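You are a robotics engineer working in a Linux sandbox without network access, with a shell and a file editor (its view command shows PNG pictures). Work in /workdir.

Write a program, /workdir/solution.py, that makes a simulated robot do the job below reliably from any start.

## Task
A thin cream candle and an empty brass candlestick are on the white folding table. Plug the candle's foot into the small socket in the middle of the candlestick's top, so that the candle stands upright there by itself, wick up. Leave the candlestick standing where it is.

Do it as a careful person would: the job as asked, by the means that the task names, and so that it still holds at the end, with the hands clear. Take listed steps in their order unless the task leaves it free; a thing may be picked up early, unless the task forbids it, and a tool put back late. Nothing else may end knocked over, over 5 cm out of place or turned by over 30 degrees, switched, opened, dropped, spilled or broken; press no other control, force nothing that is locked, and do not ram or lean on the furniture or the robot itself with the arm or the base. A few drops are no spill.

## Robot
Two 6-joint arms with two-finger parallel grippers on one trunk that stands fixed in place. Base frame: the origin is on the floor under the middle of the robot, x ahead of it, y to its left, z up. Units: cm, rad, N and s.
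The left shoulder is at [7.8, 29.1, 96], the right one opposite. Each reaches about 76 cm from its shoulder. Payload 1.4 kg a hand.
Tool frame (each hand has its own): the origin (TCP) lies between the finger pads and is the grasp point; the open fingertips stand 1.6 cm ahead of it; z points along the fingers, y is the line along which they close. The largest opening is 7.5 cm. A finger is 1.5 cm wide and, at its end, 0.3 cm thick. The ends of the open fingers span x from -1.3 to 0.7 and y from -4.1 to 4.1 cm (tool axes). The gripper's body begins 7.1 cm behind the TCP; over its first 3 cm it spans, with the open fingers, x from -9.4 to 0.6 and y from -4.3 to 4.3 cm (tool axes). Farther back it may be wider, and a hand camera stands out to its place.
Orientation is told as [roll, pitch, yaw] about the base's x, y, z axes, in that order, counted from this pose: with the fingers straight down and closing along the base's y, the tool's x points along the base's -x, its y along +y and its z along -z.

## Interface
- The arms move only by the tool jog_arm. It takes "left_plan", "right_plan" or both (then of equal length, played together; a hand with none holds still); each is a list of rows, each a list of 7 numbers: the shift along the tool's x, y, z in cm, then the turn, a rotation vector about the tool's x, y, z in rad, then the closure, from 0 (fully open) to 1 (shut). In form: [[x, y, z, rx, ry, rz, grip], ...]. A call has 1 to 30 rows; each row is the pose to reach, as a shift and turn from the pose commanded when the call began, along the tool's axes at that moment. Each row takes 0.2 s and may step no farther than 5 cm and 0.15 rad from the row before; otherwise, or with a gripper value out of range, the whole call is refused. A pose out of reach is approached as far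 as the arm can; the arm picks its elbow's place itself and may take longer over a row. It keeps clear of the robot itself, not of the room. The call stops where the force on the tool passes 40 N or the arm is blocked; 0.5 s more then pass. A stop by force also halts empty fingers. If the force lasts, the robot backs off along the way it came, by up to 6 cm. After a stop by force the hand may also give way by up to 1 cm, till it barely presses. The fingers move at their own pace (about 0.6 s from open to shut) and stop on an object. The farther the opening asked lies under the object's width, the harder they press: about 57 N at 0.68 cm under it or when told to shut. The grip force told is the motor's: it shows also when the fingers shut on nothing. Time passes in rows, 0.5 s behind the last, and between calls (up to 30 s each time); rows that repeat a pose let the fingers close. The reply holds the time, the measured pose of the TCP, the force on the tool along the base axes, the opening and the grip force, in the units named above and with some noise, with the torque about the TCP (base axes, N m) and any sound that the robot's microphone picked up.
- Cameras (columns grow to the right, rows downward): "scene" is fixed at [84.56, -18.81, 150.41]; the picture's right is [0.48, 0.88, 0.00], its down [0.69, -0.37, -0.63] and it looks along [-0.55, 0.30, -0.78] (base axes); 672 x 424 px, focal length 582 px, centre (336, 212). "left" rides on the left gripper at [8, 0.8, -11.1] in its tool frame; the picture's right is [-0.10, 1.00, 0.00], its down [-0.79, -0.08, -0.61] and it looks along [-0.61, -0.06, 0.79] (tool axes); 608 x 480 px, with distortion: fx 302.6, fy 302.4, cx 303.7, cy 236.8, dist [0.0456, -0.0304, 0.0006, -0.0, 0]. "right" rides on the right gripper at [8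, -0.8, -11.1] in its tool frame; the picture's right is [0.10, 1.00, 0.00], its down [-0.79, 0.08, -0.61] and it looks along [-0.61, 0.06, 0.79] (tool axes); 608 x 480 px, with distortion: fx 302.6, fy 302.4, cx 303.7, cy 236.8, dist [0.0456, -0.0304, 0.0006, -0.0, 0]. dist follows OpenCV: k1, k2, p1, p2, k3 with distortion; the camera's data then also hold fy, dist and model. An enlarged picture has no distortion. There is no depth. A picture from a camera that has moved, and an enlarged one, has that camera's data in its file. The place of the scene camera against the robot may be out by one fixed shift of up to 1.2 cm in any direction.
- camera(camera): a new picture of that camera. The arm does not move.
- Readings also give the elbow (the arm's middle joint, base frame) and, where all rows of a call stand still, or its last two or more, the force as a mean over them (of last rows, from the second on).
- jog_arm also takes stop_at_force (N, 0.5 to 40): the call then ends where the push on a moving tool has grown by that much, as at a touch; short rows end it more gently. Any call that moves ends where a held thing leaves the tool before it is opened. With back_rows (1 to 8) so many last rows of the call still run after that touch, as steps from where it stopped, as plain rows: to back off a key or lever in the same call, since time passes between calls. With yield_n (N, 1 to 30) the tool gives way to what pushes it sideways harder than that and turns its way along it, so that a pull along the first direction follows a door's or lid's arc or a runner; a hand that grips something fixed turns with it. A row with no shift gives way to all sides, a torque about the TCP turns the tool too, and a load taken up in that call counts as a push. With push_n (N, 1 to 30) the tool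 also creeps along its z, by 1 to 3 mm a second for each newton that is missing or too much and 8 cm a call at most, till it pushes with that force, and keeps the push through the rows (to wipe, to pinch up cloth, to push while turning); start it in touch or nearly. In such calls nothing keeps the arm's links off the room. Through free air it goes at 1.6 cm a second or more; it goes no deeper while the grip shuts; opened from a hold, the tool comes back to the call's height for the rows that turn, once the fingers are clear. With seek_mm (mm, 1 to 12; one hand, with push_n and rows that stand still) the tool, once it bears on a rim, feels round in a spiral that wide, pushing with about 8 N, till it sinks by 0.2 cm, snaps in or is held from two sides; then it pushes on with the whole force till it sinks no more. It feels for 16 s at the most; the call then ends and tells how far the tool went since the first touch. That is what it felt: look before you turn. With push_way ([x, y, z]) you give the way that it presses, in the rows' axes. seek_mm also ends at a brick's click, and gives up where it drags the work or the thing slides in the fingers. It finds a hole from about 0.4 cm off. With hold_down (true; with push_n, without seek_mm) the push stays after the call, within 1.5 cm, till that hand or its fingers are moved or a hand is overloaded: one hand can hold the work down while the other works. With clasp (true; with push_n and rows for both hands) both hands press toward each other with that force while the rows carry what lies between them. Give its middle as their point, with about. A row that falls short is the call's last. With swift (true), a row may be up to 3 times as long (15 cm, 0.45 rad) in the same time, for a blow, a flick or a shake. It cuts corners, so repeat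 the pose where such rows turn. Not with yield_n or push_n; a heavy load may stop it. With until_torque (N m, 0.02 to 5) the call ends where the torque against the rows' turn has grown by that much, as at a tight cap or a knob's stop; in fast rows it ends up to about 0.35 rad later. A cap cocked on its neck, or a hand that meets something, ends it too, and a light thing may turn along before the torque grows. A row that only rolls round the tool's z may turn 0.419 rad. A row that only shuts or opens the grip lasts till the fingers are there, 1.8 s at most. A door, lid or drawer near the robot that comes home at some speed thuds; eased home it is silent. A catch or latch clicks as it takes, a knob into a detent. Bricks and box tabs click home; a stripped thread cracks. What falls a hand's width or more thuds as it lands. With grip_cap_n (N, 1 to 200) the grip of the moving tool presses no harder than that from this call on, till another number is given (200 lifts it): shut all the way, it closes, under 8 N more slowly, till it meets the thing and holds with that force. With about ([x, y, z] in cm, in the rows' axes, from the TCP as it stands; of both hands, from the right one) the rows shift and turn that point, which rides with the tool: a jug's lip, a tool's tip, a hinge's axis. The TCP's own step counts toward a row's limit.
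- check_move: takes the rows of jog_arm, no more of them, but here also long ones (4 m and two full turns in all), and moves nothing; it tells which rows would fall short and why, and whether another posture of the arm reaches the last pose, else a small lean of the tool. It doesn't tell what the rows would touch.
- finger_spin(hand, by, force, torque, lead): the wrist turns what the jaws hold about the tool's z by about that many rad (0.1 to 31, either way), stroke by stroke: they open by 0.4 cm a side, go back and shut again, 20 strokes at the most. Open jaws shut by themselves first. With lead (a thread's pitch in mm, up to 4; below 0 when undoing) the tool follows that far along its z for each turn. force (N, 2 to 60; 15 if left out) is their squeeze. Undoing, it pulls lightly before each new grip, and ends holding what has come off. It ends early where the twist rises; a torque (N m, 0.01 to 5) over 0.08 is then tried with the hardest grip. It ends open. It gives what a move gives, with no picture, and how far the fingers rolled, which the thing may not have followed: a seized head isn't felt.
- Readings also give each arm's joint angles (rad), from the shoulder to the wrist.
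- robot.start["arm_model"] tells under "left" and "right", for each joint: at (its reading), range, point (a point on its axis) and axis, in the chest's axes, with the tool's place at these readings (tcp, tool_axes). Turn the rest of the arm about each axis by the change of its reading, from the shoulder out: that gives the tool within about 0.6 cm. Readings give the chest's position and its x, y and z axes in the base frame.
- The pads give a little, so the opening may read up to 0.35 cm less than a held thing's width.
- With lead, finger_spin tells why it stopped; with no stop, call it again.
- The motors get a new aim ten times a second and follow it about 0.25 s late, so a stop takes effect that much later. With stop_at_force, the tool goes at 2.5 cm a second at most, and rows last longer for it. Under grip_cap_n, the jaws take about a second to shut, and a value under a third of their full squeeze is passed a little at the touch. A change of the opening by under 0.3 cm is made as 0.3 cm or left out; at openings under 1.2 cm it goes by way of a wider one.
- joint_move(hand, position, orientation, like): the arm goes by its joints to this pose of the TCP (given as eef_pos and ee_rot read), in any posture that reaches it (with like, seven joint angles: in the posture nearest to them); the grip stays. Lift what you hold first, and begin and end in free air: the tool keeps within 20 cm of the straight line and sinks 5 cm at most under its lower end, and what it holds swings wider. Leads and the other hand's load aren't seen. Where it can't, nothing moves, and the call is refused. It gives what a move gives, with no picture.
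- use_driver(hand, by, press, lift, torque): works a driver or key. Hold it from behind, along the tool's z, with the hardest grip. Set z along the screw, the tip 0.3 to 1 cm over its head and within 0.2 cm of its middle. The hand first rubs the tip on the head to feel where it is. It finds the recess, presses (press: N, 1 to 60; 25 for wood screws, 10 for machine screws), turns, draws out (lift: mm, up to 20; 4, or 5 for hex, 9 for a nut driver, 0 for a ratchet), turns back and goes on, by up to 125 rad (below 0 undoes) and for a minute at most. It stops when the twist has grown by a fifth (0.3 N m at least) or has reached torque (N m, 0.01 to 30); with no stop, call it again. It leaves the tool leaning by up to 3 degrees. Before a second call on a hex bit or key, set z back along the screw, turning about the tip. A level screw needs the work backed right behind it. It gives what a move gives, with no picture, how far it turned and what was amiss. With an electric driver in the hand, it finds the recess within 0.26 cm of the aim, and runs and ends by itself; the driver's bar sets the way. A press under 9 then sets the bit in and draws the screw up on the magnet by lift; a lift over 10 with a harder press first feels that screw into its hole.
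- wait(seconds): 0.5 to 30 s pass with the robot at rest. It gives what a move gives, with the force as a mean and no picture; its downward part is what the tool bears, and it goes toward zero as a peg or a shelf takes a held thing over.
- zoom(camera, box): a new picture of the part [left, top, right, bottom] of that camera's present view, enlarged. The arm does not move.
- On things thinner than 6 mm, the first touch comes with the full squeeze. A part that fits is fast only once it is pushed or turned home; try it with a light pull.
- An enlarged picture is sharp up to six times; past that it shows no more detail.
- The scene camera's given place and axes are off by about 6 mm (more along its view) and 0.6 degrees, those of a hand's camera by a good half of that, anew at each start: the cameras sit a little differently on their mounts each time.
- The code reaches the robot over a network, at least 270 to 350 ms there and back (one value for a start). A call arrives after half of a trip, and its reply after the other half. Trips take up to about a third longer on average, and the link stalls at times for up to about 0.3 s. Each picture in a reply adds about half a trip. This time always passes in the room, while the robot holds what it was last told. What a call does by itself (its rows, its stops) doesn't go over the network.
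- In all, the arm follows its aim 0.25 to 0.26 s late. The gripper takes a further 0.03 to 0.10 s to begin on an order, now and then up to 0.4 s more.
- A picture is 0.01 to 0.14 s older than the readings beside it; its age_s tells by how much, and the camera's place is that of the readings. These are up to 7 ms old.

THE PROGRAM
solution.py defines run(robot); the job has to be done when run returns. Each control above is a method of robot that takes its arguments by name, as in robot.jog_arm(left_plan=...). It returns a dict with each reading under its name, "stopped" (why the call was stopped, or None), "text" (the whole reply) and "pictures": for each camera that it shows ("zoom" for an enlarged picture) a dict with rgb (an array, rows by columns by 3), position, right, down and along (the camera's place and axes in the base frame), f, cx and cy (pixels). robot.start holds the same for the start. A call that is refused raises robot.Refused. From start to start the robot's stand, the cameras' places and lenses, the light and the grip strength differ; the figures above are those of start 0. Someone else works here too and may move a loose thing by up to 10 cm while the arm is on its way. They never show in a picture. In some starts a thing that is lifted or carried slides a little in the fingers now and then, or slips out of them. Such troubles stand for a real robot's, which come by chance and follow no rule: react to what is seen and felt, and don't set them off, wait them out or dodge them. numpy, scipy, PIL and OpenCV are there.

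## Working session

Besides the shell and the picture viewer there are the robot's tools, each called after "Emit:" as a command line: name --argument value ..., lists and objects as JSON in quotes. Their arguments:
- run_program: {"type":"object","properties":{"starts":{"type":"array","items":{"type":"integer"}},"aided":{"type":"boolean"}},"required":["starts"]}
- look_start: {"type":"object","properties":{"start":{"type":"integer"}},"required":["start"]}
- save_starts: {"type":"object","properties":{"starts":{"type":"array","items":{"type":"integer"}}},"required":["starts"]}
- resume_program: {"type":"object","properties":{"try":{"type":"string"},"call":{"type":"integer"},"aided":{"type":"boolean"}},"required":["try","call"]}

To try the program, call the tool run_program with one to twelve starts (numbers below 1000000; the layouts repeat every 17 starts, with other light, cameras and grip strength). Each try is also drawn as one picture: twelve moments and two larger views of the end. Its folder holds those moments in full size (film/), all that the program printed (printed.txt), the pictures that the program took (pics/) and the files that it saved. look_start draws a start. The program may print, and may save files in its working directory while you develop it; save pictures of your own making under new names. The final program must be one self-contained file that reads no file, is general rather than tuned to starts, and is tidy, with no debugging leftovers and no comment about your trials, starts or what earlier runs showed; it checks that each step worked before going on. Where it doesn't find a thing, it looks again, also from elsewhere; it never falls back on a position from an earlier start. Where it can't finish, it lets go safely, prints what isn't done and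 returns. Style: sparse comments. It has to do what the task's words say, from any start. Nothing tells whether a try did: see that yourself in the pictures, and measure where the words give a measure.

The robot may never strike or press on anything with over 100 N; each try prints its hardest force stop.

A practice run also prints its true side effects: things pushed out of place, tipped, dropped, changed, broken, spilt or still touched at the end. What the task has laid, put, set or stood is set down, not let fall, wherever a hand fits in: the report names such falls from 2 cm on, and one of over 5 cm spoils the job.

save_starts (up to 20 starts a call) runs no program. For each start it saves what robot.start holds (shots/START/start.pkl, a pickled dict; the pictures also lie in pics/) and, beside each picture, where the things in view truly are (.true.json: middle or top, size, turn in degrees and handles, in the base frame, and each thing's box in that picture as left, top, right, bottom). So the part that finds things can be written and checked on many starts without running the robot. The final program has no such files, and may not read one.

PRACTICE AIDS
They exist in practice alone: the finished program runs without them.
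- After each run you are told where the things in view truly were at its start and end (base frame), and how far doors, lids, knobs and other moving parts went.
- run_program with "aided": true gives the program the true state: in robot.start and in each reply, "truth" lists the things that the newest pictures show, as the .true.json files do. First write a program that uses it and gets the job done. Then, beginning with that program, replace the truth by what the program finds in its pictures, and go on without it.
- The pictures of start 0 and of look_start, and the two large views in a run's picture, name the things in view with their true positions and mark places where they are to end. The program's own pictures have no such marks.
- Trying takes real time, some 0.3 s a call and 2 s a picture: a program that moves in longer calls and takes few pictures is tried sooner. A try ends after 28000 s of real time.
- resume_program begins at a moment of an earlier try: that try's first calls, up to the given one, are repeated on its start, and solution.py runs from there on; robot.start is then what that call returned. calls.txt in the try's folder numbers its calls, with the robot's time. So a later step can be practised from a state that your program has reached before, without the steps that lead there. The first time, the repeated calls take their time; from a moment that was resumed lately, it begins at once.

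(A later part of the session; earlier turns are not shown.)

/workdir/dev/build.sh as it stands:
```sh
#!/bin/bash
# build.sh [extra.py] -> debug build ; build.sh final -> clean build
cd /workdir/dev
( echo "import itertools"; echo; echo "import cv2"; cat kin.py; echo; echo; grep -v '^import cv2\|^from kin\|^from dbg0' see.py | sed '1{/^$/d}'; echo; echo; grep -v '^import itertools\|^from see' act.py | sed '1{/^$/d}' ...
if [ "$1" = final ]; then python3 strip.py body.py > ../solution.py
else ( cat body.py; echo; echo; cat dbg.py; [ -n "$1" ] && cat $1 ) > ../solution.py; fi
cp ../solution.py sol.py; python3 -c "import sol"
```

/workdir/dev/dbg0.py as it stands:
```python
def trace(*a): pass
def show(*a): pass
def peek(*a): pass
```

```bash
cd /workdir/dev; cat kin.py see.py
```

```text
import numpy as np
from scipy.spatial.transform import Rotation

DEG = np.pi / 180
UP = np.array([0.0, 0.0, 1.0])
TOOL_DOWN = np.diag([-1.0, 1.0, -1.0])


def unit(v):
    v = np.asarray(v, float)
    return v / max(np.linalg.norm(v), 1e-12)


def rot(vec):
    return Rotation.from_rotvec(np.asarray(vec, float)).as_matrix()


def rotvec(matrix):
    return Rotation.from_matrix(matrix).as_rotvec()


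def wrap(angle):
    return (angle + np.pi) % (2 * np.pi) - np.pi


class Kinematics:
    """Closed-form model of one arm: base yaw, three pitch joints, wrist yaw and roll."""

    def __init__(self, model, chest):
        keep = [0, 1, 3, 4, 5, 6]
        self.at = np.array(model["at"])[keep]
        self.range = np.array(model["range"])[keep]
        self.points = np.array(model["point"])[keep] + chest
        self.axes = np.array([unit(a) for a in np.array(model["axis"])[keep]])
        self.tcp = np.array(model["tcp"]) + chest
        self.tool = Rotation.from_matrix(np.array(model["tool_axes"]).T).as_matrix()
        p, a = self.points, self.axes
        self.base = p[0].copy()
        wrist = p[4] + a[4] * ((p[5] - p[4]) @ a[4])
        self.wrist_in_tool = self.tool.T @ (wrist - self.tcp)
        out = np.cross(a[1], UP)
        self.shoulder = np.array([(p[1] - p[0]) @ out, p[1][2]])
        self.links = [np.linalg.norm(v) for v in (p[2] - p[1], p[3] - p[2], wrist - p[3])]
        self.signs = np.array([np.sign(a[0][2]), 1, 1, 1, 1, 1.0])
        self.zero = np.zeros(6)
        raw = self.angles(self.tcp, self.tool)[0]
        for joint in (4, 5):
            q = self.at.copy()
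            q[joint] += 0.05
            self.signs[joint] = np.sign(wrap(self.angles(*self.forward(q))[0] - raw)[joint])
        self.zero = self.at - self.signs * raw

    def forward(self, q):
        turn, shift = np.eye(3), np.zeros(3)
        for point, axis, change in zip(self.points, self.axes, np.asarray(q) - self.at):
            step = rot(axis * change)
            shift = shift + turn @ (point - step @ point)
            turn = turn @ step
        return turn @ self.tcp + shift, turn @ self.tool

    def link_ends(self, q):
        yaw, lift, bend = ((q - self.zero) * self.signs)[:3]
        out = np.array([np.cos(yaw), np.sin(yaw), 0.0])
        shoulder = self.base * (1, 1, 0) + out * self.shoulder[0] + UP * self.shoulder[1]
        elbow = shoulder + self.links[0] * (out * np.cos(lift) - UP * np.sin(lift))
        return elbow, elbow + self.links[1] * (out * np.cos(lift + bend) - UP * np.sin(lift + bend))

    def angles(self, pos, axes):
        wrist = pos + axes @ self.wrist_in_tool
        yaw = np.arctan2(wrist[1] - self.base[1], wrist[0] - self.base[0])
        out = np.array([np.cos(yaw), np.sin(yaw), 0.0])
        side = np.array([-out[1], out[0], 0.0])
        z = axes[:, 2]
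        swing = np.arcsin(np.clip(z @ side, -1, 1))
        pitch = np.arctan2(-z[2], z @ out)
        under = -np.sin(pitch) * out - np.cos(pitch) * UP
        roll = np.arctan2(axes[:, 1] @ under, axes[:, 0] @ under)
        upper, fore, hand = self.links
        reach = (wrist - self.base) @ out - hand * np.cos(pitch) - self.shoulder[0]
        rise = wrist[2] + hand * np.sin(pitch) - self.shoulder[1]
        span = np.hypot(reach, rise)
        bend = np.arccos(np.clip((span ** 2 - upper ** 2 - fore ** 2) / (2 * upper * fore), -1, 1))
        lift = -np.arctan2(rise, reach) - np.arctan2(fore * np.sin(bend), upper + fore * np.cos(bend))
        return np.array([yaw, lift, bend, pitch - lift - bend, swing, roll]), upper + fore - span

    def inverse(self, pos, axes):
        """Joint angles, spare reach (cm) and the least room to a joint limit (rad)."""
        raw, spare = self.angles(pos, axes)
        middle = self.range.mean(1)
        q = middle + wrap(self.zero + self.signs * raw - middle)
        return q, spare, np.minimum(q - self.range[:, 0], self.range[:, 1] - q).min()
import cv2
from kin import *
from dbg0 import *

TABLE_Z = 76.0
WICK_MARK = 0.16
RADIUS, LENGTH = 1.0, 9.5
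STICK_HEIGHT, SOCKET_DEPTH = 14.7, 2.15
# Profiles as (radius, height); the candle's origin is its foot, the candlestick's the middle of its rim.
CANDLE = np.array([(0, 0), (0.84, 0), (0.99, 0.15), (0.99, 9.35), (0.84, 9.5), (0, 9.5)])
CANDLE_TOP = np.vstack([(0.99, 3.0), CANDLE[3:]])
STICK = np.array([(0, 0), (3.47, 0), (3.47, 0.8), (0.85, 2.05), (1.34, 6.0), (0.76, 10.03),
                  (1.75, 12.53), (1.36, 12.53), (1.36, 14.7), (0, 14.7)]) - (0, STICK_HEIGHT)


def rows_unit(v):
    return v / np.maximum(np.linalg.norm(v, axis=-1, keepdims=True), 1e-9)


def turn_onto(a, b):
    across = np.cross(a, b)
    return rot(unit(across) * np.arctan2(np.linalg.norm(across), a @ b))


def blur(image, sigma):
    return cv2.GaussianBlur(image.astype(np.float32), (0, 0), sigma)


def ramp(values, low, high):
    return np.clip((values - low) / (high - low), 0, 1).astype(np.float32)


def sample(image, uv):
    flat = np.asarray(uv, np.float32).reshape(-1, uv.shape[-2], 2)
    out = cv2.remap(image, flat[..., 0], flat[..., 1], cv2.INTER_LINEAR, borderMode=cv2.BORDER_REPLICATE)
    return out.reshape(uv.shape[:-1] + image.shape[2:])


class Lens:
    def __init__(self, picture):
        self.pos = np.array(picture["position"], float)
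        axes = np.array([picture["right"], picture["down"], picture["along"]], float).T
        self.axes = Rotation.from_matrix(axes).as_matrix()
        self.f = np.array([picture["f"], picture.get("fy", picture["f"])])
        self.centre = np.array([picture["cx"], picture["cy"]]) - 0.5
        self.dist = np.array(picture.get("dist", np.zeros(5)), float)
        self.size = np.array(np.shape(picture["rgb"])[1::-1])

    def project(self, points):
        local = (np.asarray(points) - self.pos) @ self.axes
        xy = local[..., :2] / np.maximum(local[..., 2:], 0.1)
        r2 = np.minimum((xy ** 2).sum(-1, keepdims=True), 2.0)
        return xy * (1 + self.dist[0] * r2 + self.dist[1] * r2 ** 2) * self.f + self.centre

    def shows(self, uv, margin=3):
        return ((uv >= margin) & (uv <= self.size - 1 - margin)).all(-1)

    def scale(self, point):
        return self.f[0] / max((point - self.pos) @ self.axes[:, 2], 1.0)


class View(Lens):
    """A picture with its colour classes, taken against the white that it shows."""

    def __init__(self, picture):
        super().__init__(picture)
        rgb = blur(np.asarray(picture["rgb"]), 0.8)
        pale = (rgb.min(2) > 0.68 * rgb.max(2)) & (rgb.mean(2) > 90)
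        rgb = rgb / (np.median(rgb[pale], axis=0) if pale.sum() > 500 else 180.0)
        r, g, b = np.moveaxis(rgb, 2, 0)
        self.light = rgb.mean(2).astype(np.float32)
        self.tone = np.dstack([self.light, 2.5 * (g - b), 1.5 * (r - g)]).astype(np.float32)
        red, yellow = np.log((r + 0.05) / (g + 0.05)), np.log((g + 0.05) / (b + 0.05))
        self.brass = ramp(yellow - 0.8 * red, 0.17, 0.4)
        self.pale = ramp(np.abs(red + yellow), 0.42, 0.3) * ramp(self.light, 0.35, 0.5)
        self.warmth = (yellow - 0.4 * red).astype(np.float32)
        self.floor = ramp(red, 0.15, 0.25) * ramp(self.light, 0.3, 0.4) * (1 - self.brass)
        self.cream = ramp(blur(self.warmth, 1.0), 0.015, 0.055) * self.pale


def outline(profile, origin, axis, eye, gap):
    """Points of a turned shape's silhouette and their outward normals."""
    height = (eye - origin) @ axis
    front = unit(eye - origin - height * axis)
    away = (eye - origin) @ front
    r, h = profile.T
    dr, dh = np.diff(r), np.diff(h)
    marks = []
    for i in range(len(dr)):
        count = int(np.hypot(dr[i], dh[i]) / gap)
        if dh[i] > 0 and count:
            cos = (r[i] - dr[i] * (h[i] - height) / dh[i]) / away
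            if abs(cos) < 1:
                marks += [(i, (k + 0.5) / count, side * np.arccos(cos), 0) for k in range(count) for side in (1, -1)]
        if i and dr[i - 1] * dh[i] > dh[i - 1] * dr[i]:
            angles = np.linspace(-np.pi, np.pi, int(2 * np.pi * r[i] / gap), endpoint=False)
            facing = [dh[j] * (away * np.cos(angles) - r[i]) - dr[j] * (height - h[i]) for j in (i - 1, i)]
            marks += [(i, 0, angle, 1) for angle in angles[facing[0] * facing[1] < 0]]
    i, part, angle, ring = np.array(marks).T[:, :, None]
    i = i.astype(int)
    radial = np.cos(angle) * front + np.sin(angle) * np.cross(axis, front)
    points = origin + radial * (r[i] + part * dr[i]) + axis * (h[i] + part * dh[i])
    rays = rows_unit(points - eye)
    normals = rows_unit(np.cross(np.where(ring > 0, np.cross(axis, radial), radial * dr[i] + axis * dh[i]), rays))
    faces = [rows_unit(radial * dh[j] - axis * dr[j]) for j in (i, i - 1)]
    normals *= np.sign((normals * (faces[0] + ring * faces[1])).sum(1, keepdims=True))
    probes = (points + 0.08 * normals - origin)[:, None] + rays[:, None] * np.linspace(-12, 12, 97)[:, None]
    level = probes @ axis
    solid = np.interp(level, h + 1e-6 * np.arange(len(h)), r, left=0, right=0)
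    free = ((probes ** 2).sum(-1) - level ** 2 >= solid ** 2).all(1)
    return points[free], normals[free]


def flat_outline(view, points, normals):
    uv = view.project(points)
    return uv, rows_unit(view.project(points + 0.01 * normals) - uv)


def match(view, profile, guesses, reach, turn, sizes):
    """Best placing of the silhouette near the guesses: shifted by `reach` cm, turned and resized in the picture."""
    brass = profile is STICK
    middle = guesses[0][0] + guesses[0][1] * (0 if brass else 4)
    shrink = min(1.0, (10 if brass else 14) / view.scale(middle))
    pixel = shrink * view.scale(middle)
    tone, area = (cv2.resize(m, None, fx=shrink, fy=shrink, interpolation=cv2.INTER_AREA)
                  for m in (view.tone, view.brass if brass else view.cream))
    gx, gy = (cv2.Sobel(blur(tone, 0.6), cv2.CV_32F, *d) / 8 for d in ((1, 0), (0, 1)))
    span = int(reach * pixel) + 1
    pad = 2 * span + 1
    edge_maps = []
    for angle in np.arange(8) * np.pi / 8:
        across = np.linalg.norm(gx * np.cos(angle) + gy * np.sin(angle), axis=2)
        along = np.linalg.norm(gy * np.cos(angle) - gx * np.sin(angle), axis=2)
        edge = blur(np.maximum(across - along, 0) / (across + 0.02), 0.6)
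        edge_maps.append(np.pad(edge * (0.5 if brass else 1.0), pad, constant_values=0.15))
    inner, outer = np.pad(0.5 * area, pad, constant_values=0.25), np.pad(-0.5 * area, pad)
    limit = np.array(area.shape[::-1]) + span

    def add(total, maps, spots):
        for image, (u, v) in zip(maps, np.clip(np.rint(spots), -span - 1, limit).astype(int) + pad):
            total += image[v - span:v + span + 1, u - span:u + span + 1]

    grid = np.arange(-span, span + 1) / span
    off_centre = 0.03 * (grid[:, None] ** 2 + grid ** 2)
    best = (-np.inf,)
    for origin, axis in guesses:
        points, normals = outline(profile, origin, axis, view.pos, 0.35)
        sight = unit(middle - view.pos)
        for angle in np.linspace(-turn, turn, 2 * int(np.ceil(turn / 0.035)) + 1):
            spin = rot(sight * angle)
            for size in sizes:
                centre = view.pos + (middle - view.pos) / size
                uv, n = flat_outline(view, centre + (points - middle) @ spin.T, normals @ spin.T)
                uv = (uv + 0.5) * shrink - 0.5
                bins = np.rint(np.arctan2(n[:, 1], n[:, 0]) * 8 / np.pi).astype(int) % 8
                total = np.zeros((pad, pad), np.float32)
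                add(total, [edge_maps[b] for b in bins], uv)
                add(total, [inner] * len(uv), uv - n * max(1.5, 0.25 * pixel))
                add(total, [outer] * len(uv), uv + n * max(1.5, 0.25 * pixel))
                total = total / len(uv) - off_centre
                v, u = np.unravel_index(total.argmax(), total.shape)
                if total[v, u] > best[0]:
                    shift = view.axes[:, :2] @ (u - span, v - span) / (pixel * size)
                    best = (total[v, u], centre + shift + spin @ (origin - middle), spin @ axis)
    return best[1:]


def find_edges(view, uv, n, width, brass_depth):
    """The strongest edge along each normal: its offset in pixels and its strength."""
    steps = np.arange(-width - 1, width + 1.01, 0.5)
    lines = uv[:, None] + n[:, None] * steps[:, None]
    spread = [lines + k * (n[:, ::-1] * (1, -1))[:, None] for k in (-3, -1.5, 0, 1.5, 3)]
    tone = np.mean([sample(view.tone, s) for s in spread], 0)
    strength = np.linalg.norm(tone[:, 2:] - tone[:, :-2], axis=2)
    if brass_depth:
        drop = sample(view.brass, lines - brass_depth * n[:, None]) - sample(view.brass, lines + 3 * n[:, None])
        strength *= 0.05 + ramp(drop[:, 1:-1], 0.0, 0.6)
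    rows = np.arange(len(uv))
    peak = (strength * np.exp(-0.4 * (steps[1:-1] / width) ** 2))[:, 1:-1].argmax(1) + 1
    a, b, c = (strength[rows, peak + k] for k in (-1, 0, 1))
    offset = steps[peak + 1] + 0.5 * np.clip(0.5 * (a - c) / np.minimum(a - 2 * b + c, -1e-6), -1, 1)
    return offset, b * (b >= np.maximum(a, c) * 0.98)


class Fit:
    """A shape's pose in one picture, refined on its edges, with the share of the outline that was met."""

    def __init__(self, view, profile, origin, axis, tilt_slack=0.15):
        self.view, self.origin, self.axis = view, origin, axis
        brass = profile is STICK
        scale = view.scale(origin)
        across = np.linalg.svd(axis[None])[2][1:]
        prior = np.array([1 / 2.0] * 3 + [1 / tilt_slack] * 2) ** 2
        moved = np.zeros(5)
        self.met = self.level = self.side = np.zeros(0)
        for width in (0.3 * scale, 0.2 * scale, 0.1 * scale, 0, 0):
            width = max(np.rint(width), 2.5)
            points, normals = outline(profile, self.origin, self.axis, view.pos, min(0.14, 8 / scale))
            uv, n = flat_outline(view, points, normals)
            seen = view.shows(uv, 5)
            if seen.sum() < 12:
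                self.met = self.level = self.side = np.zeros(0)
                return
            points, normals, uv, n = points[seen], normals[seen], uv[seen], n[seen]
            offset, strength = find_edges(view, uv, n, width, brass * max(3, 0.25 * scale))
            motions = list(np.eye(3)) + [np.cross(a, points - self.origin) for a in across]
            jac = np.array([((view.project(points + 1e-3 * m) - uv) * n).sum(1) / 1e-3 for m in motions]).T
            trust = ramp(strength, 0.0, 0.08 if brass else 0.025)
            step = np.zeros(5)
            for spread in np.geomspace(width / 2, max(0.5, width / 8), 8):
                weight = 0.5 * trust / (1 + ((offset - jac @ step) / spread) ** 2) ** 2
                normal = jac.T @ (jac * weight[:, None]) + np.diag(prior)
                step = np.linalg.solve(normal, jac.T @ (weight * offset) - prior * moved)
            moved += step
            self.level = (points - self.origin) @ self.axis
            self.origin, self.axis = self.origin + step[:3], rot(step[3:] @ across) @ self.axis
        self.met = (np.abs(offset - jac @ step) < max(1.0, (0.06 if brass else 0.035) * scale)) & (trust > 0.35)
        self.side = normals @ unit(np.cross(self.axis, self.origin - view.pos))
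        self.colour = sample(view.brass if brass else view.cream, (uv - n * max(2, 0.3 * scale))[None])[0]

    def share(self, low=-np.inf, high=np.inf, part="sides"):
        """Met share of the outline between two heights: of the worse long side, or of the end."""
        band = (self.level >= low) & (self.level <= high)
        groups = [abs(self.side) < 0.85] if part == "end" else [self.side > 0.85, self.side < -0.85]
        return min(self.met[band & g].mean() if (band & g).sum() >= 4 else 0.0 for g in groups)

    def tint(self, low=-np.inf, high=np.inf):
        band = (self.level >= low) & (self.level <= high)
        return self.colour[band].mean() if band.any() else 0.0


def fit_stick(view, top, axis=UP, reach=3.0, turn=0.12, sizes=(0.92, 1.0, 1.08), tilt_slack=0.1):
    return Fit(view, STICK, *match(view, STICK, [(top, axis)], reach, turn, sizes), tilt_slack)


def fit_candle(view, guesses, reach=2.0, turn=0.1, sizes=(0.93, 1.0, 1.07), tilt_slack=0.15, profile=CANDLE):
    return Fit(view, profile, *match(view, profile, guesses, reach, turn, sizes), tilt_slack)


def is_stick(fit):
    return fit.share() > 0.5 and fit.tint() > 0.5 and fit.axis[2] > np.cos(12 * DEG)


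def is_candle(fit):
    ends = fit.share(high=1, part="end"), fit.share(low=LENGTH - 1, part="end")
    return fit.share() > 0.6 and fit.tint() > 0.5 and max(ends) > 0.5


def shows_foot(fit):
    return fit.share(high=3) > 0.55 and fit.share(high=1, part="end") > 0.45 and fit.tint(high=3) > 0.35


def shows_top(fit):
    return fit.share(low=LENGTH - 3) > 0.55 and fit.share(low=LENGTH - 1, part="end") > 0.45 and fit.tint(low=LENGTH - 3) > 0.35


def table_grid(step, z):
    x, y = np.meshgrid(np.arange(30, 100, step), np.arange(-45, 45, step), indexing="ij")
    return np.dstack([x, y, np.full_like(x, z)])


def peaks(score, count, apart, floor):
    score = score.copy()
    for _ in range(count):
        i, j = np.unravel_index(score.argmax(), score.shape)
        if score[i, j] < floor:
            return
        yield i, j
        score[max(0, i - apart):i + apart, max(0, j - apart):j + apart] = -np.inf


def stick_candidates(view):
    """Rim positions at which the picture has a brass column with nothing like it to either side."""
    found = []
    for drop in (0.0, -3.0, 3.0):
        tops = table_grid(0.6, TABLE_Z + STICK_HEIGHT + drop)
        side = rows_unit(np.cross(tops - view.pos, UP))
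        score = np.zeros(tops.shape[:2])
        levels = (-0.5, -1.5, -2.5, -3.5, -5.5, -7, -8.5, -10, -11.5, -14)
        for level in levels:
            radius = np.interp(level, STICK[:, 1], STICK[:, 0])
            spots = [view.project(tops + UP * level + side * k) for k in (-radius / 2, radius / 2, -radius - 1.2, radius + 1.2)]
            a, b, c, d = (sample(view.brass, s) * view.shows(s) for s in spots)
            score += ((a + b) - (c + d)) / (2 * len(levels))
        found += [(score[p] - 0.01 * abs(drop), tops[p]) for p in peaks(score, 2, 10, 0.35)]
    return [top for _, top in sorted(found, key=lambda f: -f[0])[:3]]


def candle_candidates(view):
    """(foot, axis) of cream bars lying on the white table; which end is which is still open."""
    step = 0.25
    grid = table_grid(step, TABLE_Z + RADIUS)
    uv = view.project(grid)
    pale = sample(view.pale, uv) * view.shows(uv)
    warmth = sample(view.warmth, uv)
    around = blur(warmth * pale, 16) / (blur(pale, 16) + 1e-3)
    cream = np.clip((warmth - around) / 0.05, -0.3, 1) * pale
    i, j = np.meshgrid(*[np.arange(-30, 31) * step] * 2, indexing="ij")
    scores = []
    angles = np.arange(18) * np.pi / 18
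    for angle in angles:
        u, v = i * np.cos(angle) + j * np.sin(angle), j * np.cos(angle) - i * np.sin(angle)
        parts = [(abs(u) < 4.3) & (abs(v) < 0.7), (abs(u) < 4.3) & (abs(v - 2.6) < 0.6), (abs(u) < 4.3) & (abs(v + 2.6) < 0.6),
                 (abs(abs(u) - 6.3) < 0.8) & (abs(v) < 0.7)]
        bar, left, right, ends = (cv2.filter2D(cream, -1, (p / p.sum()).astype(np.float32)) for p in parts)
        scores.append(bar - np.maximum(np.maximum(left, right), 0) - 0.5 * np.maximum(ends, 0))
    scores = np.array(scores)
    found = []
    for p in peaks(scores.max(0) * ramp(blur(pale, 16), 0.25, 0.5), 3, 20, 0.25):
        angle = angles[scores[:, p[0], p[1]].argmax()]
        axis = np.array([np.cos(angle), np.sin(angle), 0.0])
        found.append((grid[p] - axis * LENGTH / 2, axis))
    return found


def end_marks(fit):
    """For the candle's top and its foot: how plainly a thin dark wick sticks out, and whether the end is seen to be bare."""
    view = fit.view
    scale = view.scale(fit.origin)
    size = 2 * int(0.2 * scale) + 3
    closed = cv2.morphologyEx(view.light, cv2.MORPH_CLOSE, np.ones((size, size), np.uint8))
    thin_dark = (closed - view.light) / (closed + 0.1)
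    wick, bare = [], []
    for end, out in ((fit.origin + fit.axis * LENGTH, fit.axis), (fit.origin, -fit.axis)):
        sight = unit(end - view.pos)
        side = unit(np.cross(out, sight))
        spots = end + out * np.linspace(0.15, 0.85, 8)[:, None, None] + side * np.linspace(-0.25, 0.25, 11)[:, None]
        uv = view.project(spots)
        wick.append(np.sort((sample(thin_dark, uv) * view.shows(uv)).max(1))[-2])
        in_sight = scale > 14 and out @ sight < 0.3 and view.shows(uv).all() and sample(view.pale, uv).mean() > 0.9
        bare.append(in_sight and wick[-1] < WICK_MARK / 2)
    return wick, bare


def wick_sign(fit):
    """+1 if the wick is at the end the fit's axis points to, -1 if at the other, 0 if the picture doesn't tell."""
    wick, bare = end_marks(fit)
    if max(wick) > max(WICK_MARK, 2.5 * min(wick)):
        return 1 if wick[0] > wick[1] else -1
    return int(bare[1]) - int(bare[0])


def relate(candle, stick):
    """Foot offset, axis, line of sight and distance, counted from the candlestick's rim and its upright."""
    upright = turn_onto(stick.axis, UP)
    sight = stick.origin - stick.view.pos
    return upright @ (candle.origin - stick.origin), upright @ candle.axis, upright @ unit(sight), np.linalg.norm(sight)


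def fuse(sightings):
    """Foot offset and axis of the candle from several cameras, each sure only across its line of sight."""
    weights, tilt_weights = [], []
    for offset, axis, sight, distance in sightings:
        across = 0.015 + 0.0004 * distance + 0.015 * np.linalg.norm(offset)
        weights.append(np.linalg.inv(across ** 2 * np.eye(3) + (0.15 + 0.03 * distance) ** 2 * np.outer(sight, sight)))
        level = unit(sight[:2])
        tilt_weights.append(np.linalg.inv((0.5 * DEG) ** 2 * np.eye(2) + (5 * DEG) ** 2 * np.outer(level, level)))
    offset = np.linalg.solve(sum(weights), sum(w @ s[0] for w, s in zip(weights, sightings)))
    tilt = np.linalg.solve(sum(tilt_weights), sum(w @ s[1][:2] for w, s in zip(tilt_weights, sightings)))
    misfit = max(np.sqrt((s[0] - offset) @ w @ (s[0] - offset)) for w, s in zip(weights, sightings))
    doubt = np.sqrt(np.linalg.eigvalsh(np.linalg.inv(sum(weights))[:2, :2])[-1])
    return offset, unit([*tilt, np.sqrt(max(1 - tilt @ tilt, 0.01))]), misfit, doubt


def depth_in_socket(stick):
    """How deep a candle that stands upright on the candlestick is set, by the height of its top; None if there is none."""
    view = stick.view
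    candle = fit_candle(view, [(stick.origin - stick.axis * SOCKET_DEPTH / 2, stick.axis)], 2.0, 0.07, (0.95, 1.0, 1.05), 0.04, CANDLE_TOP)
    show(candle, CANDLE_TOP, "top")
    if not shows_top(candle):
        return None
    upright = turn_onto(stick.axis, UP)
    eye = upright @ (view.pos - stick.origin)
    ray = upright @ (candle.origin + candle.axis * LENGTH - view.pos)
    top = eye - ray * (eye[:2] @ ray[:2]) / (ray[:2] @ ray[:2])
    trace("   top", view.camera, top, end_marks(candle)[0])
    return LENGTH - top[2] if np.linalg.norm(top[:2]) < 0.8 else None
```

```bash
cd /workdir/dev; cat dbg.py strip.py res.sh pk.sh; ./build.sh; ls ..; ls ../runs 2>/dev/null | tail -3
```

```text
import pickle
np.set_printoptions(precision=2, suppress=True, linewidth=200)
LOG = []


class Logged:
    def __init__(self, robot):
        self._r = robot
        self.start, self.Refused = robot.start, robot.Refused
        self.n, self.t, self.truth = 0, 0, None
        LOG.append(self)
        self._save("start", {}, robot.start)

    def _save(self, name, kw, reply):
        self.t = reply.get("t", self.t)
        if reply.get("pictures"):
            self.truth = reply.get("truth")
        with open("log.pkl", "ab") as f:
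            pickle.dump((name, kw, reply), f)

    def __getattr__(self, name):
        def call(**kw):
            reply = getattr(self._r, name)(**kw)
            self.n += 1
            self._save(name, kw, reply)
            return reply
        return call


def fmt(a):
    if isinstance(a, (float, np.floating)):
        return f"{a:.2f}"
    if isinstance(a, (tuple, list)):
        return "(" + " ".join(fmt(x) for x in a) + ")"
    return str(a)


def trace(*args):
    with open("trace.txt", "a") as f:
        print(f"[{LOG[0].n} {LOG[0].t}]" if LOG else "", *[fmt(a) for a in args], file=f)


def show(fit, profile, label):
    name = "stick" if profile is STICK else "candle"
    text = f"{label} {name} {fit.view.camera} s{fit.share():.2f} t{fit.tint():.2f}"
    if profile is not STICK:
        text += f" low{fit.share(high=3):.2f} top{fit.share(low=6.5):.2f} e{fit.share(high=1, part='end'):.1f}/{fit.share(low=8.5, part='end'):.1f}"
    else:
        text += f" cup{fit.share(-2.1):.2f}"
    trace("      fit", text, fit.origin, np.degrees(fit.axis))
    with open("fits.pkl", "ab") as f:
        pickle.dump((LOG[0].n, text, fit.view.project(outline(profile, fit.origin, fit.axis, fit.view.pos, 0.2)[0])), f)


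def peek(job):
    if "truth" in job.robot.start:
        job.look("scene", job.rim + UP * 2, 14)
        trace("   truth", [(t["centre"], t["tilt"], t["foot_top_z"]) for t in LOG[0].truth])
import re, sys
out = []
for line in open(sys.argv[1]):
    if re.match(r"\s*(trace|show|peek)\(", line) or "Logged(robot)" in line:
        continue
    out.append(line)
text = "".join(out)
text = text.replace("        for s in sightings:\n        if not", "        if not")
sys.stdout.write(text)
#!/bin/bash
for d in /workdir/runs/$1_*; do echo "$(basename $d): lines $(grep -c '\] line ' $d/trace.txt) $(grep 'RESULT\|SETBACK\|moved\|cut short' $d/trace.txt | cut -c1-110 | tr '\n' ';')"; done
cd /workdir/runs; for d in $1_*; do echo $d; grep 'hover\|sink\|anchor\|held\|SETBACK\|cut short\|moved' $d/trace.txt | sed 's/\] hover \([^)]*)\).*/] hover \1/; s/held.*depth/held/; s/  */ /g' | cut -c1-120 | head -${2:-14}; done
dev
pics
runs
shots
solution.py
start0
020_start6
020_start7
020_start8
```

```bash
cd /workdir/dev; sed -n 300,368p act.py
```

```text
            picture = self.robot.zoom(camera=camera, box=box)["pictures"]["zoom"]
        view = View(picture)
        view.camera = camera
        if arm:
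            arm.read_camera(view)
        return view

    def note_table(self, view):
        uv = view.project(self.ground)
        near = np.linalg.norm(self.ground - view.pos, axis=2) < (200 if view.camera == "scene" else 32)
        self.table_votes += (sample(view.pale, uv) - 3 * sample(view.floor, uv)) * view.shows(uv) * near

    def stick_near(self, camera, top):
        fit = fit_stick(self.look(camera, top - UP * 5, 26), top, reach=4, sizes=(0.86, 0.93, 1.0, 1.07, 1.15))
        show(fit, STICK, "find")
        return fit if is_stick(fit) else None

    def stick_in(self, view):
        return next(filter(None, (self.stick_near(view.camera, top) for top in stick_candidates(view))), None)

    def note_stick(self, fit):
        """Takes the rim's place from a fit; the known height and the upright stand correct the camera's errors."""
        camera = fit.view.camera
        self.seen_rim[camera] = fit.origin, fit.axis
        height = TABLE_Z + STICK_HEIGHT
        if camera == "scene":
            ray = fit.origin - fit.view.pos
            rim = fit.origin + 0.5 * ray * (height - fit.origin[2]) / ray[2]
        else:
            pivot = self.arms[camera].pos
            rim = pivot + turn_onto(fit.axis, UP) @ (fit.origin - pivot)
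        self.rim = np.array([*rim[:2], height])

    def stick_moved(self, camera):
        """Looks whether the candlestick has left the place where this resting camera saw it, and notes the new one."""
        before = self.seen_rim[camera][0] if camera in self.seen_rim else self.rim
        fit = self.stick_near(camera, before) or self.stick_in(self.look(camera))
        if fit is None:
            return False
        sight = unit(before - fit.view.pos)
        shift = fit.origin - before
        moved = np.linalg.norm(shift - 0.7 * sight * (shift @ sight)) > (0.8 if camera in self.seen_rim else 3.0)
        if moved:
            trace("stick moved", camera, before, fit.origin)
            self.seen_rim.clear()
            self.note_stick(fit)
        self.seen_rim[camera] = fit.origin, fit.axis
        return moved

    def candle_in(self, view):
        """Foot and axis of the lying candle, and whether the picture tells its wick end; None if it isn't seen."""
        for foot, axis in candle_candidates(view):
            close = self.look(view.camera, foot + axis * LENGTH / 2, 15)
            fit = fit_candle(close, [(foot, axis)], 2.0, 0.17, (0.85, 0.92, 1.0, 1.08, 1.17), 0.05)
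            show(fit, CANDLE, "find")
            if is_candle(fit):
                ray = fit.origin + fit.axis * LENGTH / 2 - close.pos
                centre = close.pos + ray * (0.5 + 0.5 * (TABLE_Z + RADIUS - close.pos[2]) / ray[2])
                centre[2] = TABLE_Z + RADIUS
                sign = wick_sign(fit)
                axis = unit(fit.axis * (1, 1, 0)) * (sign or np.sign(fit.axis @ self.wick_way) or 1)
                return centre - axis * LENGTH / 2, axis, sign != 0
        return None

    def views(self):
        """Pictures of the table: from the scene camera, then from the free hands at one place after another."""
        for swing, out in ((0, 30), (-20, 34), (20, 34), (0, 42), (-40, 34), (40, 34)):
            view = self.look("scene")
            self.note_table(view)
```

Emit:
run_program --starts '[21,22,23,24,25,26,27,28,29,30,31,32]'

```text
start 21: the program ran to its end; ended at 169 s after 116 calls; force stops 0; side effects: none; picture: runs/021_start21/film.png
truly, at the start (base frame, cm): wax candle middle [55.0, -5.8, 77.0], turned 0.0 degrees; brass candlestick middle [62.0, 8.0, 83.3], turned 0.0 degrees
truly, at the end (base frame, cm): wax candle middle [62.0, 8.0, 93.3], turned 105.0 degrees; brass candlestick middle [62.0, 8.0, 83.3], turned 0.0 degrees
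Trying again: the candle slipped out of the fingers
Done: the candle stands in the candlestick.

start 22: the program ran to its end; ended at 121 s after 88 calls; force stops 0; side effects: none; picture: runs/021_start22/film.png
truly, at the start (base frame, cm): wax candle middle [60.0, -5.8, 77.0], turned 0.0 degrees; brass candlestick middle [67.0, 8.0, 83.3], turned 0.0 degrees
truly, at the end (base frame, cm): wax candle middle [67.0, 8.0, 93.3], turned 94.0 degrees; brass candlestick middle [67.0, 8.0, 83.3], turned 0.0 degrees
Done: the candle stands in the candlestick.

start 23: the program ran to its end; ended at 363 s after 220 calls; force stops 0; side effects: none; picture: runs/021_start23/film.png
truly, at the start (base frame, cm): wax candle middle [65.0, -5.8, 77.0], turned 0.0 degrees; brass candlestick middle [72.0, 8.0, 83.3], turned 0.0 degrees
truly, at the end (base frame, cm): wax candle middle [72.0, 8.0, 93.3], turned 6.0 degrees; brass candlestick middle [72.0, 8.0, 83.3], turned 0.0 degrees
Trying again: this hold doesn't serve for the socket
Trying again: the right arm was stopped on its way
Trying again: the right arm was stopped on its way
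Trying again: the right arm was stopped on its way
Trying again: the right arm was stopped on its way
Trying again: the right arm was stopped on its way
Trying again: the right arm was stopped on its way
Done: the candle stands in the candlestick.

start 24: the program ran to its end; ended at 113 s after 80 calls; force stops 0; side effects: none; picture: runs/021_start24/film.png
truly, at the start (base frame, cm): wax candle middle [60.0, -0.8, 77.0], turned 0.0 degrees; brass candlestick middle [67.0, 13.0, 83.3], turned 0.0 degrees
truly, at the end (base frame, cm): wax candle middle [67.0, 13.0, 93.3], turned 94.0 degrees; brass candlestick middle [67.0, 13.0, 83.3], turned 0.0 degrees
Done: the candle stands in the candlestick.

start 25: the program ran to its end; ended at 105 s after 71 calls; force stops 0; side effects: none; picture: runs/021_start25/film.png
truly, at the start (base frame, cm): wax candle middle [55.0, -5.8, 77.0], turned 0.0 degrees; brass candlestick middle [62.0, 8.0, 83.3], turned 0.0 degrees
truly, at the end (base frame, cm): wax candle middle [62.0, 8.0, 93.3], turned 117.0 degrees; brass candlestick middle [62.0, 8.0, 83.3], turned 0.0 degrees
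Done: the candle stands in the candlestick.

start 26: the program ran to its end; ended at 125 s after 91 calls; force stops 0; side effects: none; picture: runs/021_start26/film.png
truly, at the start (base frame, cm): wax candle middle [60.0, -5.8, 77.0], turned 0.0 degrees; brass candlestick middle [67.0, 8.0, 83.3], turned 0.0 degrees
truly, at the end (base frame, cm): wax candle middle [67.0, 8.0, 93.3], turned 89.0 degrees; brass candlestick middle [67.0, 8.0, 83.3], turned 0.0 degrees
Done: the candle stands in the candlestick.

start 27: the program ran to its end; ended at 775 s after 419 calls; force stops 0; side effects: none; picture: runs/021_start27/film.png
truly, at the start (base frame, cm): wax candle middle [65.0, -5.8, 77.0], turned 0.0 degrees; brass candlestick middle [72.0, 8.0, 83.3], turned 0.0 degrees
truly, at the end (base frame, cm): wax candle middle [71.0, -3.2, 77.0], turned 174.0 degrees; brass candlestick middle [72.0, 8.0, 83.3], turned 0.0 degrees
Not done, the candle isn't plugged into the candlestick: the candle isn't seen standing in the socket

start 28: the program ran to its end; ended at 124 s after 87 calls; force stops 0; side effects: none; picture: runs/021_start28/film.png
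truly, at the start (base frame, cm): wax candle middle [60.0, -0.8, 77.0], turned 0.0 degrees; brass candlestick middle [67.0, 13.0, 83.3], turned 0.0 degrees
truly, at the end (base frame, cm): wax candle middle [66.9, 13.0, 93.3], turned 88.0 degrees; brass candlestick middle [66.9, 13.0, 83.3], turned 0.0 degrees
Done: the candle stands in the candlestick.

start 29: the program ran to its end; ended at 118 s after 81 calls; force stops 0; side effects: none; picture: runs/021_start29/film.png
truly, at the start (base frame, cm): wax candle middle [65.0, -5.8, 77.0], turned 0.0 degrees; brass candlestick middle [72.0, 8.0, 83.3], turned 0.0 degrees
truly, at the end (base frame, cm): wax candle middle [72.0, 8.0, 93.3], turned 103.0 degrees; brass candlestick middle [72.0, 8.0, 83.3], turned 0.0 degrees
Trying again: can't see the candle in the fingers
Done: the candle stands in the candlestick.

start 30: the program ran to its end; ended at 147 s after 104 calls; force stops 0; side effects: none; picture: runs/021_start30/film.png
truly, at the start (base frame, cm): wax candle middle [60.0, -0.8, 77.0], turned 0.0 degrees; brass candlestick middle [67.0, 13.0, 83.3], turned 0.0 degrees
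truly, at the end (base frame, cm): wax candle middle [66.9, 13.0, 93.3], turned 84.0 degrees; brass candlestick middle [67.0, 13.0, 83.3], turned 0.0 degrees
Done: the candle stands in the candlestick.

start 31: the program ran to its end; ended at 109 s after 78 calls; force stops 0; side effects: none; picture: runs/021_start31/film.png
truly, at the start (base frame, cm): wax candle middle [65.0, -5.8, 77.0], turned 0.0 degrees; brass candlestick middle [72.0, 8.0, 83.3], turned 0.0 degrees
truly, at the end (base frame, cm): wax candle middle [72.0, 8.0, 93.3], turned 79.0 degrees; brass candlestick middle [72.0, 8.0, 83.3], turned 0.0 degrees
Done: the candle stands in the candlestick.

start 32: the program ran to its end; ended at 123 s after 87 calls; force stops 0; side effects: none; picture: runs/021_start32/film.png
truly, at the start (base frame, cm): wax candle middle [60.0, -0.8, 77.0], turned 0.0 degrees; brass candlestick middle [67.0, 13.0, 83.3], turned 0.0 degrees
truly, at the end (base frame, cm): wax candle middle [67.0, 13.0, 93.3], turned 110.0 degrees; brass candlestick middle [67.0, 13.0, 83.3], turned 0.0 degrees
Done: the candle stands in the candlestick.
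```

```bash
cd /workdir/runs; grep -v '      fit\|sighting' 021_start27/trace.txt | cut -c1-190 | head -90
```

```text
[3 0.0] survey [73.11  9.96 90.7 ] ([67.72  2.74 77.  ] [-0. -1.  0.] True)
[3 0.0] grasp True left inf
[3 0.0] grasp False right 53.97
[3 0.0] travel right [63.33 -8.39 85.22] 4.94 0 (3.00 3.00)
[8 10.6] hover 22.24 (4.75 0.21 0.35 1) [65.27 -0.1  78.07] [-0.06 -1.   -0.06]
[10 15.1] pick 2.60 [65.47 -0.83 77.93] [-0.07 -1.   -0.05] [-0.75  0.23  4.28]
[12 17.4] pick 0.70 [65.66 -1.15 78.  ] [-0.07 -1.   -0.06] [-0.14  0.37  2.34]
[21 28.1] sink -0.91 [0.27 0.3  0.85] [-1. 43.  7. -0. 19. -4.]
[24 32.7] sink -0.00 [ 0.18 -0.1   1.34] [ 6. 50.  9. -5. 18. -1.]
[27 36.8] held ([5.15 0.17 1.71] [-0.97  0.   -0.23]) depth 0.51 1.87
[27 36.8] marks ((0.16 0.02) (False True))
[27 36.8] lay 877 (11.20 12.97 13.21)
[27 36.8] travel right [64.22 -6.67 81.49] 1.85 0 (3.00 3.00)
[30 50.6] lower 0.53 1.19
[31 52.2] lower 0.36 0.83
[32 53.8] lower 0.67 0.16
[33 55.5] lower 0.04 0.12
[35 61.1] travel right [ 35.65 -25.45 103.  ] 5.48 0 (3.00 3.00)
[39 66.8] survey [73.12  9.97 90.7 ] ([66.55  0.65 77.  ] [-0.02 -1.    0.  ] True)
[39 66.8] grasp True left inf
[39 66.8] grasp False right 35.24
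[39 66.8] travel right [61.83 -6.05 85.57] 5.63 0 (3.00 3.00)
[44 75.7] hover 25.95 (4.75 0.42 0.35 1) [66.01 -0.45 77.59] [-0.1  -0.99 -0.03]
[47 82.4] pick 2.60 [66.21 -0.85 77.78] [-0.09 -1.   -0.02] [-0.47  0.21  4.12]
[49 85.0] pick 0.70 [66.23 -0.83 77.91] [-0.08 -1.   -0.05] [-0.03 -0.04  2.55]
[58 95.7] sink -0.78 [0.24 0.06 1.15] [ 2. 36. 17.  3. 30. -2.]
[59 98.2] sink -0.09 [ 0.19 -0.05  1.5 ] [ 4. 38. -5. 14. 25.  0.]
[62 102.2] held ([4.74 0.13 2.76] [-0.91  0.01 -0.41]) depth 0.61 1.87
[62 102.2] marks ((0.55 0.04) (False True))
[62 102.2] lay 658 (21.72 22.74 22.82)
[62 102.2] travel right [64.71 -6.68 81.61] 1.64 0 (3.00 3.00)
[65 117.3] lower 0.32 1.16
[66 118.9] lower 0.82 0.34
[67 120.5] lower 0.28 0.06
[68 122.2] lower -0.03 0.09
[70 127.9] travel right [ 35.65 -25.45 103.  ] 4.66 0 (3.00 3.00)
[75 134.6] survey [73.12  9.96 90.7 ] ([67.53  0.8  77.  ] [-0.04 -1.    0.  ] True)
[75 134.6] grasp True left inf
[75 134.6] grasp False right 40.32
[75 134.6] travel right [62.7  -5.83 85.57] 5.63 0 (3.00 3.00)
[80 143.7] hover 28.41 (4.75 0.42 0.35 1) [66.94 -0.37 77.63] [-0.11 -0.99 -0.03]
[82 149.2] pick 2.60 [67.25 -0.96 77.85] [-0.11 -0.99 -0.03] [-0.59  0.56  4.23]
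[84 151.6] pick 0.70 [67.36 -0.96 77.79] [-0.11 -0.99 -0.04] [0.03 0.08 2.66]
[92 161.5] sink -0.76 [0.35 0.31 1.29] [  3.  47. -11.  17.  15.  -0.]
[93 164.0] sink -0.07 [0.24 0.02 1.56] [  9.  22.  41. -27.  27.   3.]
[96 167.8] held ([5.03 0.13 2.83] [-0.91  0.01 -0.4 ]) depth 0.60 1.87
[96 167.8] marks ((0.57 0.04) (False True))
[96 167.8] lay 634 (21.65 22.91 23.34)
[96 167.8] travel right [65.79 -6.69 81.57] 1.59 0 (3.00 3.00)
[99 181.0] lower 1.07 0.25
[100 182.6] lower 0.15 0.10
[102 187.7] travel right [ 35.65 -25.45 103.  ] 4.86 0 (3.00 3.00)
[107 194.3] survey [73.12  9.97 90.7 ] ([68.74  1.07 77.  ] [-0.04 -1.    0.  ] True)
[107 194.3] grasp True left inf
[107 194.3] grasp False right 53.95
[107 194.3] travel right [63.93 -9.9  85.22] 4.94 0 (3.00 3.00)
[111 203.2] hover 31.12 (4.75 0.42 0.42 1) [68.1  -0.25 78.02] [-0.09 -0.99 -0.06]
[113 207.6] pick 2.60 [68.22 -0.4  77.95] [-0.1  -0.99 -0.04] [0.06 0.27 4.5 ]
[115 210.0] pick 0.70 [68.18 -0.44 78.06] [-0.09 -0.99 -0.06] [0.01 0.24 2.64]
[123 220.0] sink -0.95 [0.3  0.28 1.22] [ 5. 33. 17.  3. 12. -0.]
[126 224.5] sink -0.02 [-0.02 -0.08  1.58] [  7.  50. -12.  30.  23.  -2.]
[129 228.5] held ([4.52 0.14 2.81] [-0.91  0.01 -0.42]) depth 0.71 1.87
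[129 228.5] marks ((0.52 0.04) (False True))
[129 228.5] lay 610 (21.90 23.02 23.53)
[129 228.5] travel right [66.22 -6.19 81.63] 1.40 0 (3.00 3.00)
[132 241.6] lower 0.31 1.20
[133 243.2] lower 0.26 0.94
[134 244.9] lower 0.80 0.14
[135 246.5] lower -0.08 0.22
[137 251.6] travel right [ 35.65 -25.45 103.  ] 4.26 0 (3.00 3.00)
[142 258.2] survey [73.12  9.97 90.7 ] ([68.95  1.32 77.  ] [-0.04 -1.    0.  ] True)
[142 258.2] grasp True left inf
[142 258.2] grasp False right 54.57
[142 258.2] travel right [64.09 -9.62 85.22] 4.94 0 (3.00 3.00)
[146 267.0] hover 32.50 (4.75 0.42 0.42 1) [68.42  0.02 77.9 ] [-0.1  -0.99 -0.05]
[149 272.9] pick 2.60 [68.44 -0.13 77.92] [-0.1  -0.99 -0.04] [-0.25  0.04  4.56]
[151 275.3] pick 0.70 [68.44 -0.13 77.96] [-0.1  -0.99 -0.05] [-0.04 -0.06  2.79]
[160 286.1] sink -0.86 [0.33 0.32 1.35] [ 6. 49. -1. 20. 24.  2.]
[161 288.6] sink -0.07 [ 0.18 -0.06  1.59] [ 8. 43.  6. 10. 21. -0.]
[164 292.6] held ([4.75 0.15 2.75] [-0.92  0.   -0.4 ]) depth 0.68 1.85
[164 292.6] marks ((0.53 0.02) (False True))
[164 292.6] lay 615 (21.92 22.92 23.57)
[164 292.6] travel right [66.49 -6.02 81.63] 1.46 0 (3.00 3.00)
[167 305.7] lower 0.92 0.60
[168 307.3] lower 0.48 0.12
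[169 308.9] lower -0.01 0.13
[171 314.0] travel right [ 35.65 -25.45 103.  ] 4.34 0 (3.00 3.00)
[176 320.7] survey [73.13  9.98 90.7 ] ([69.4   1.49 77.  ] [-0.05 -1.    0.  ] True)
[176 320.7] grasp True left inf
[176 320.7] grasp False right 60.49
```

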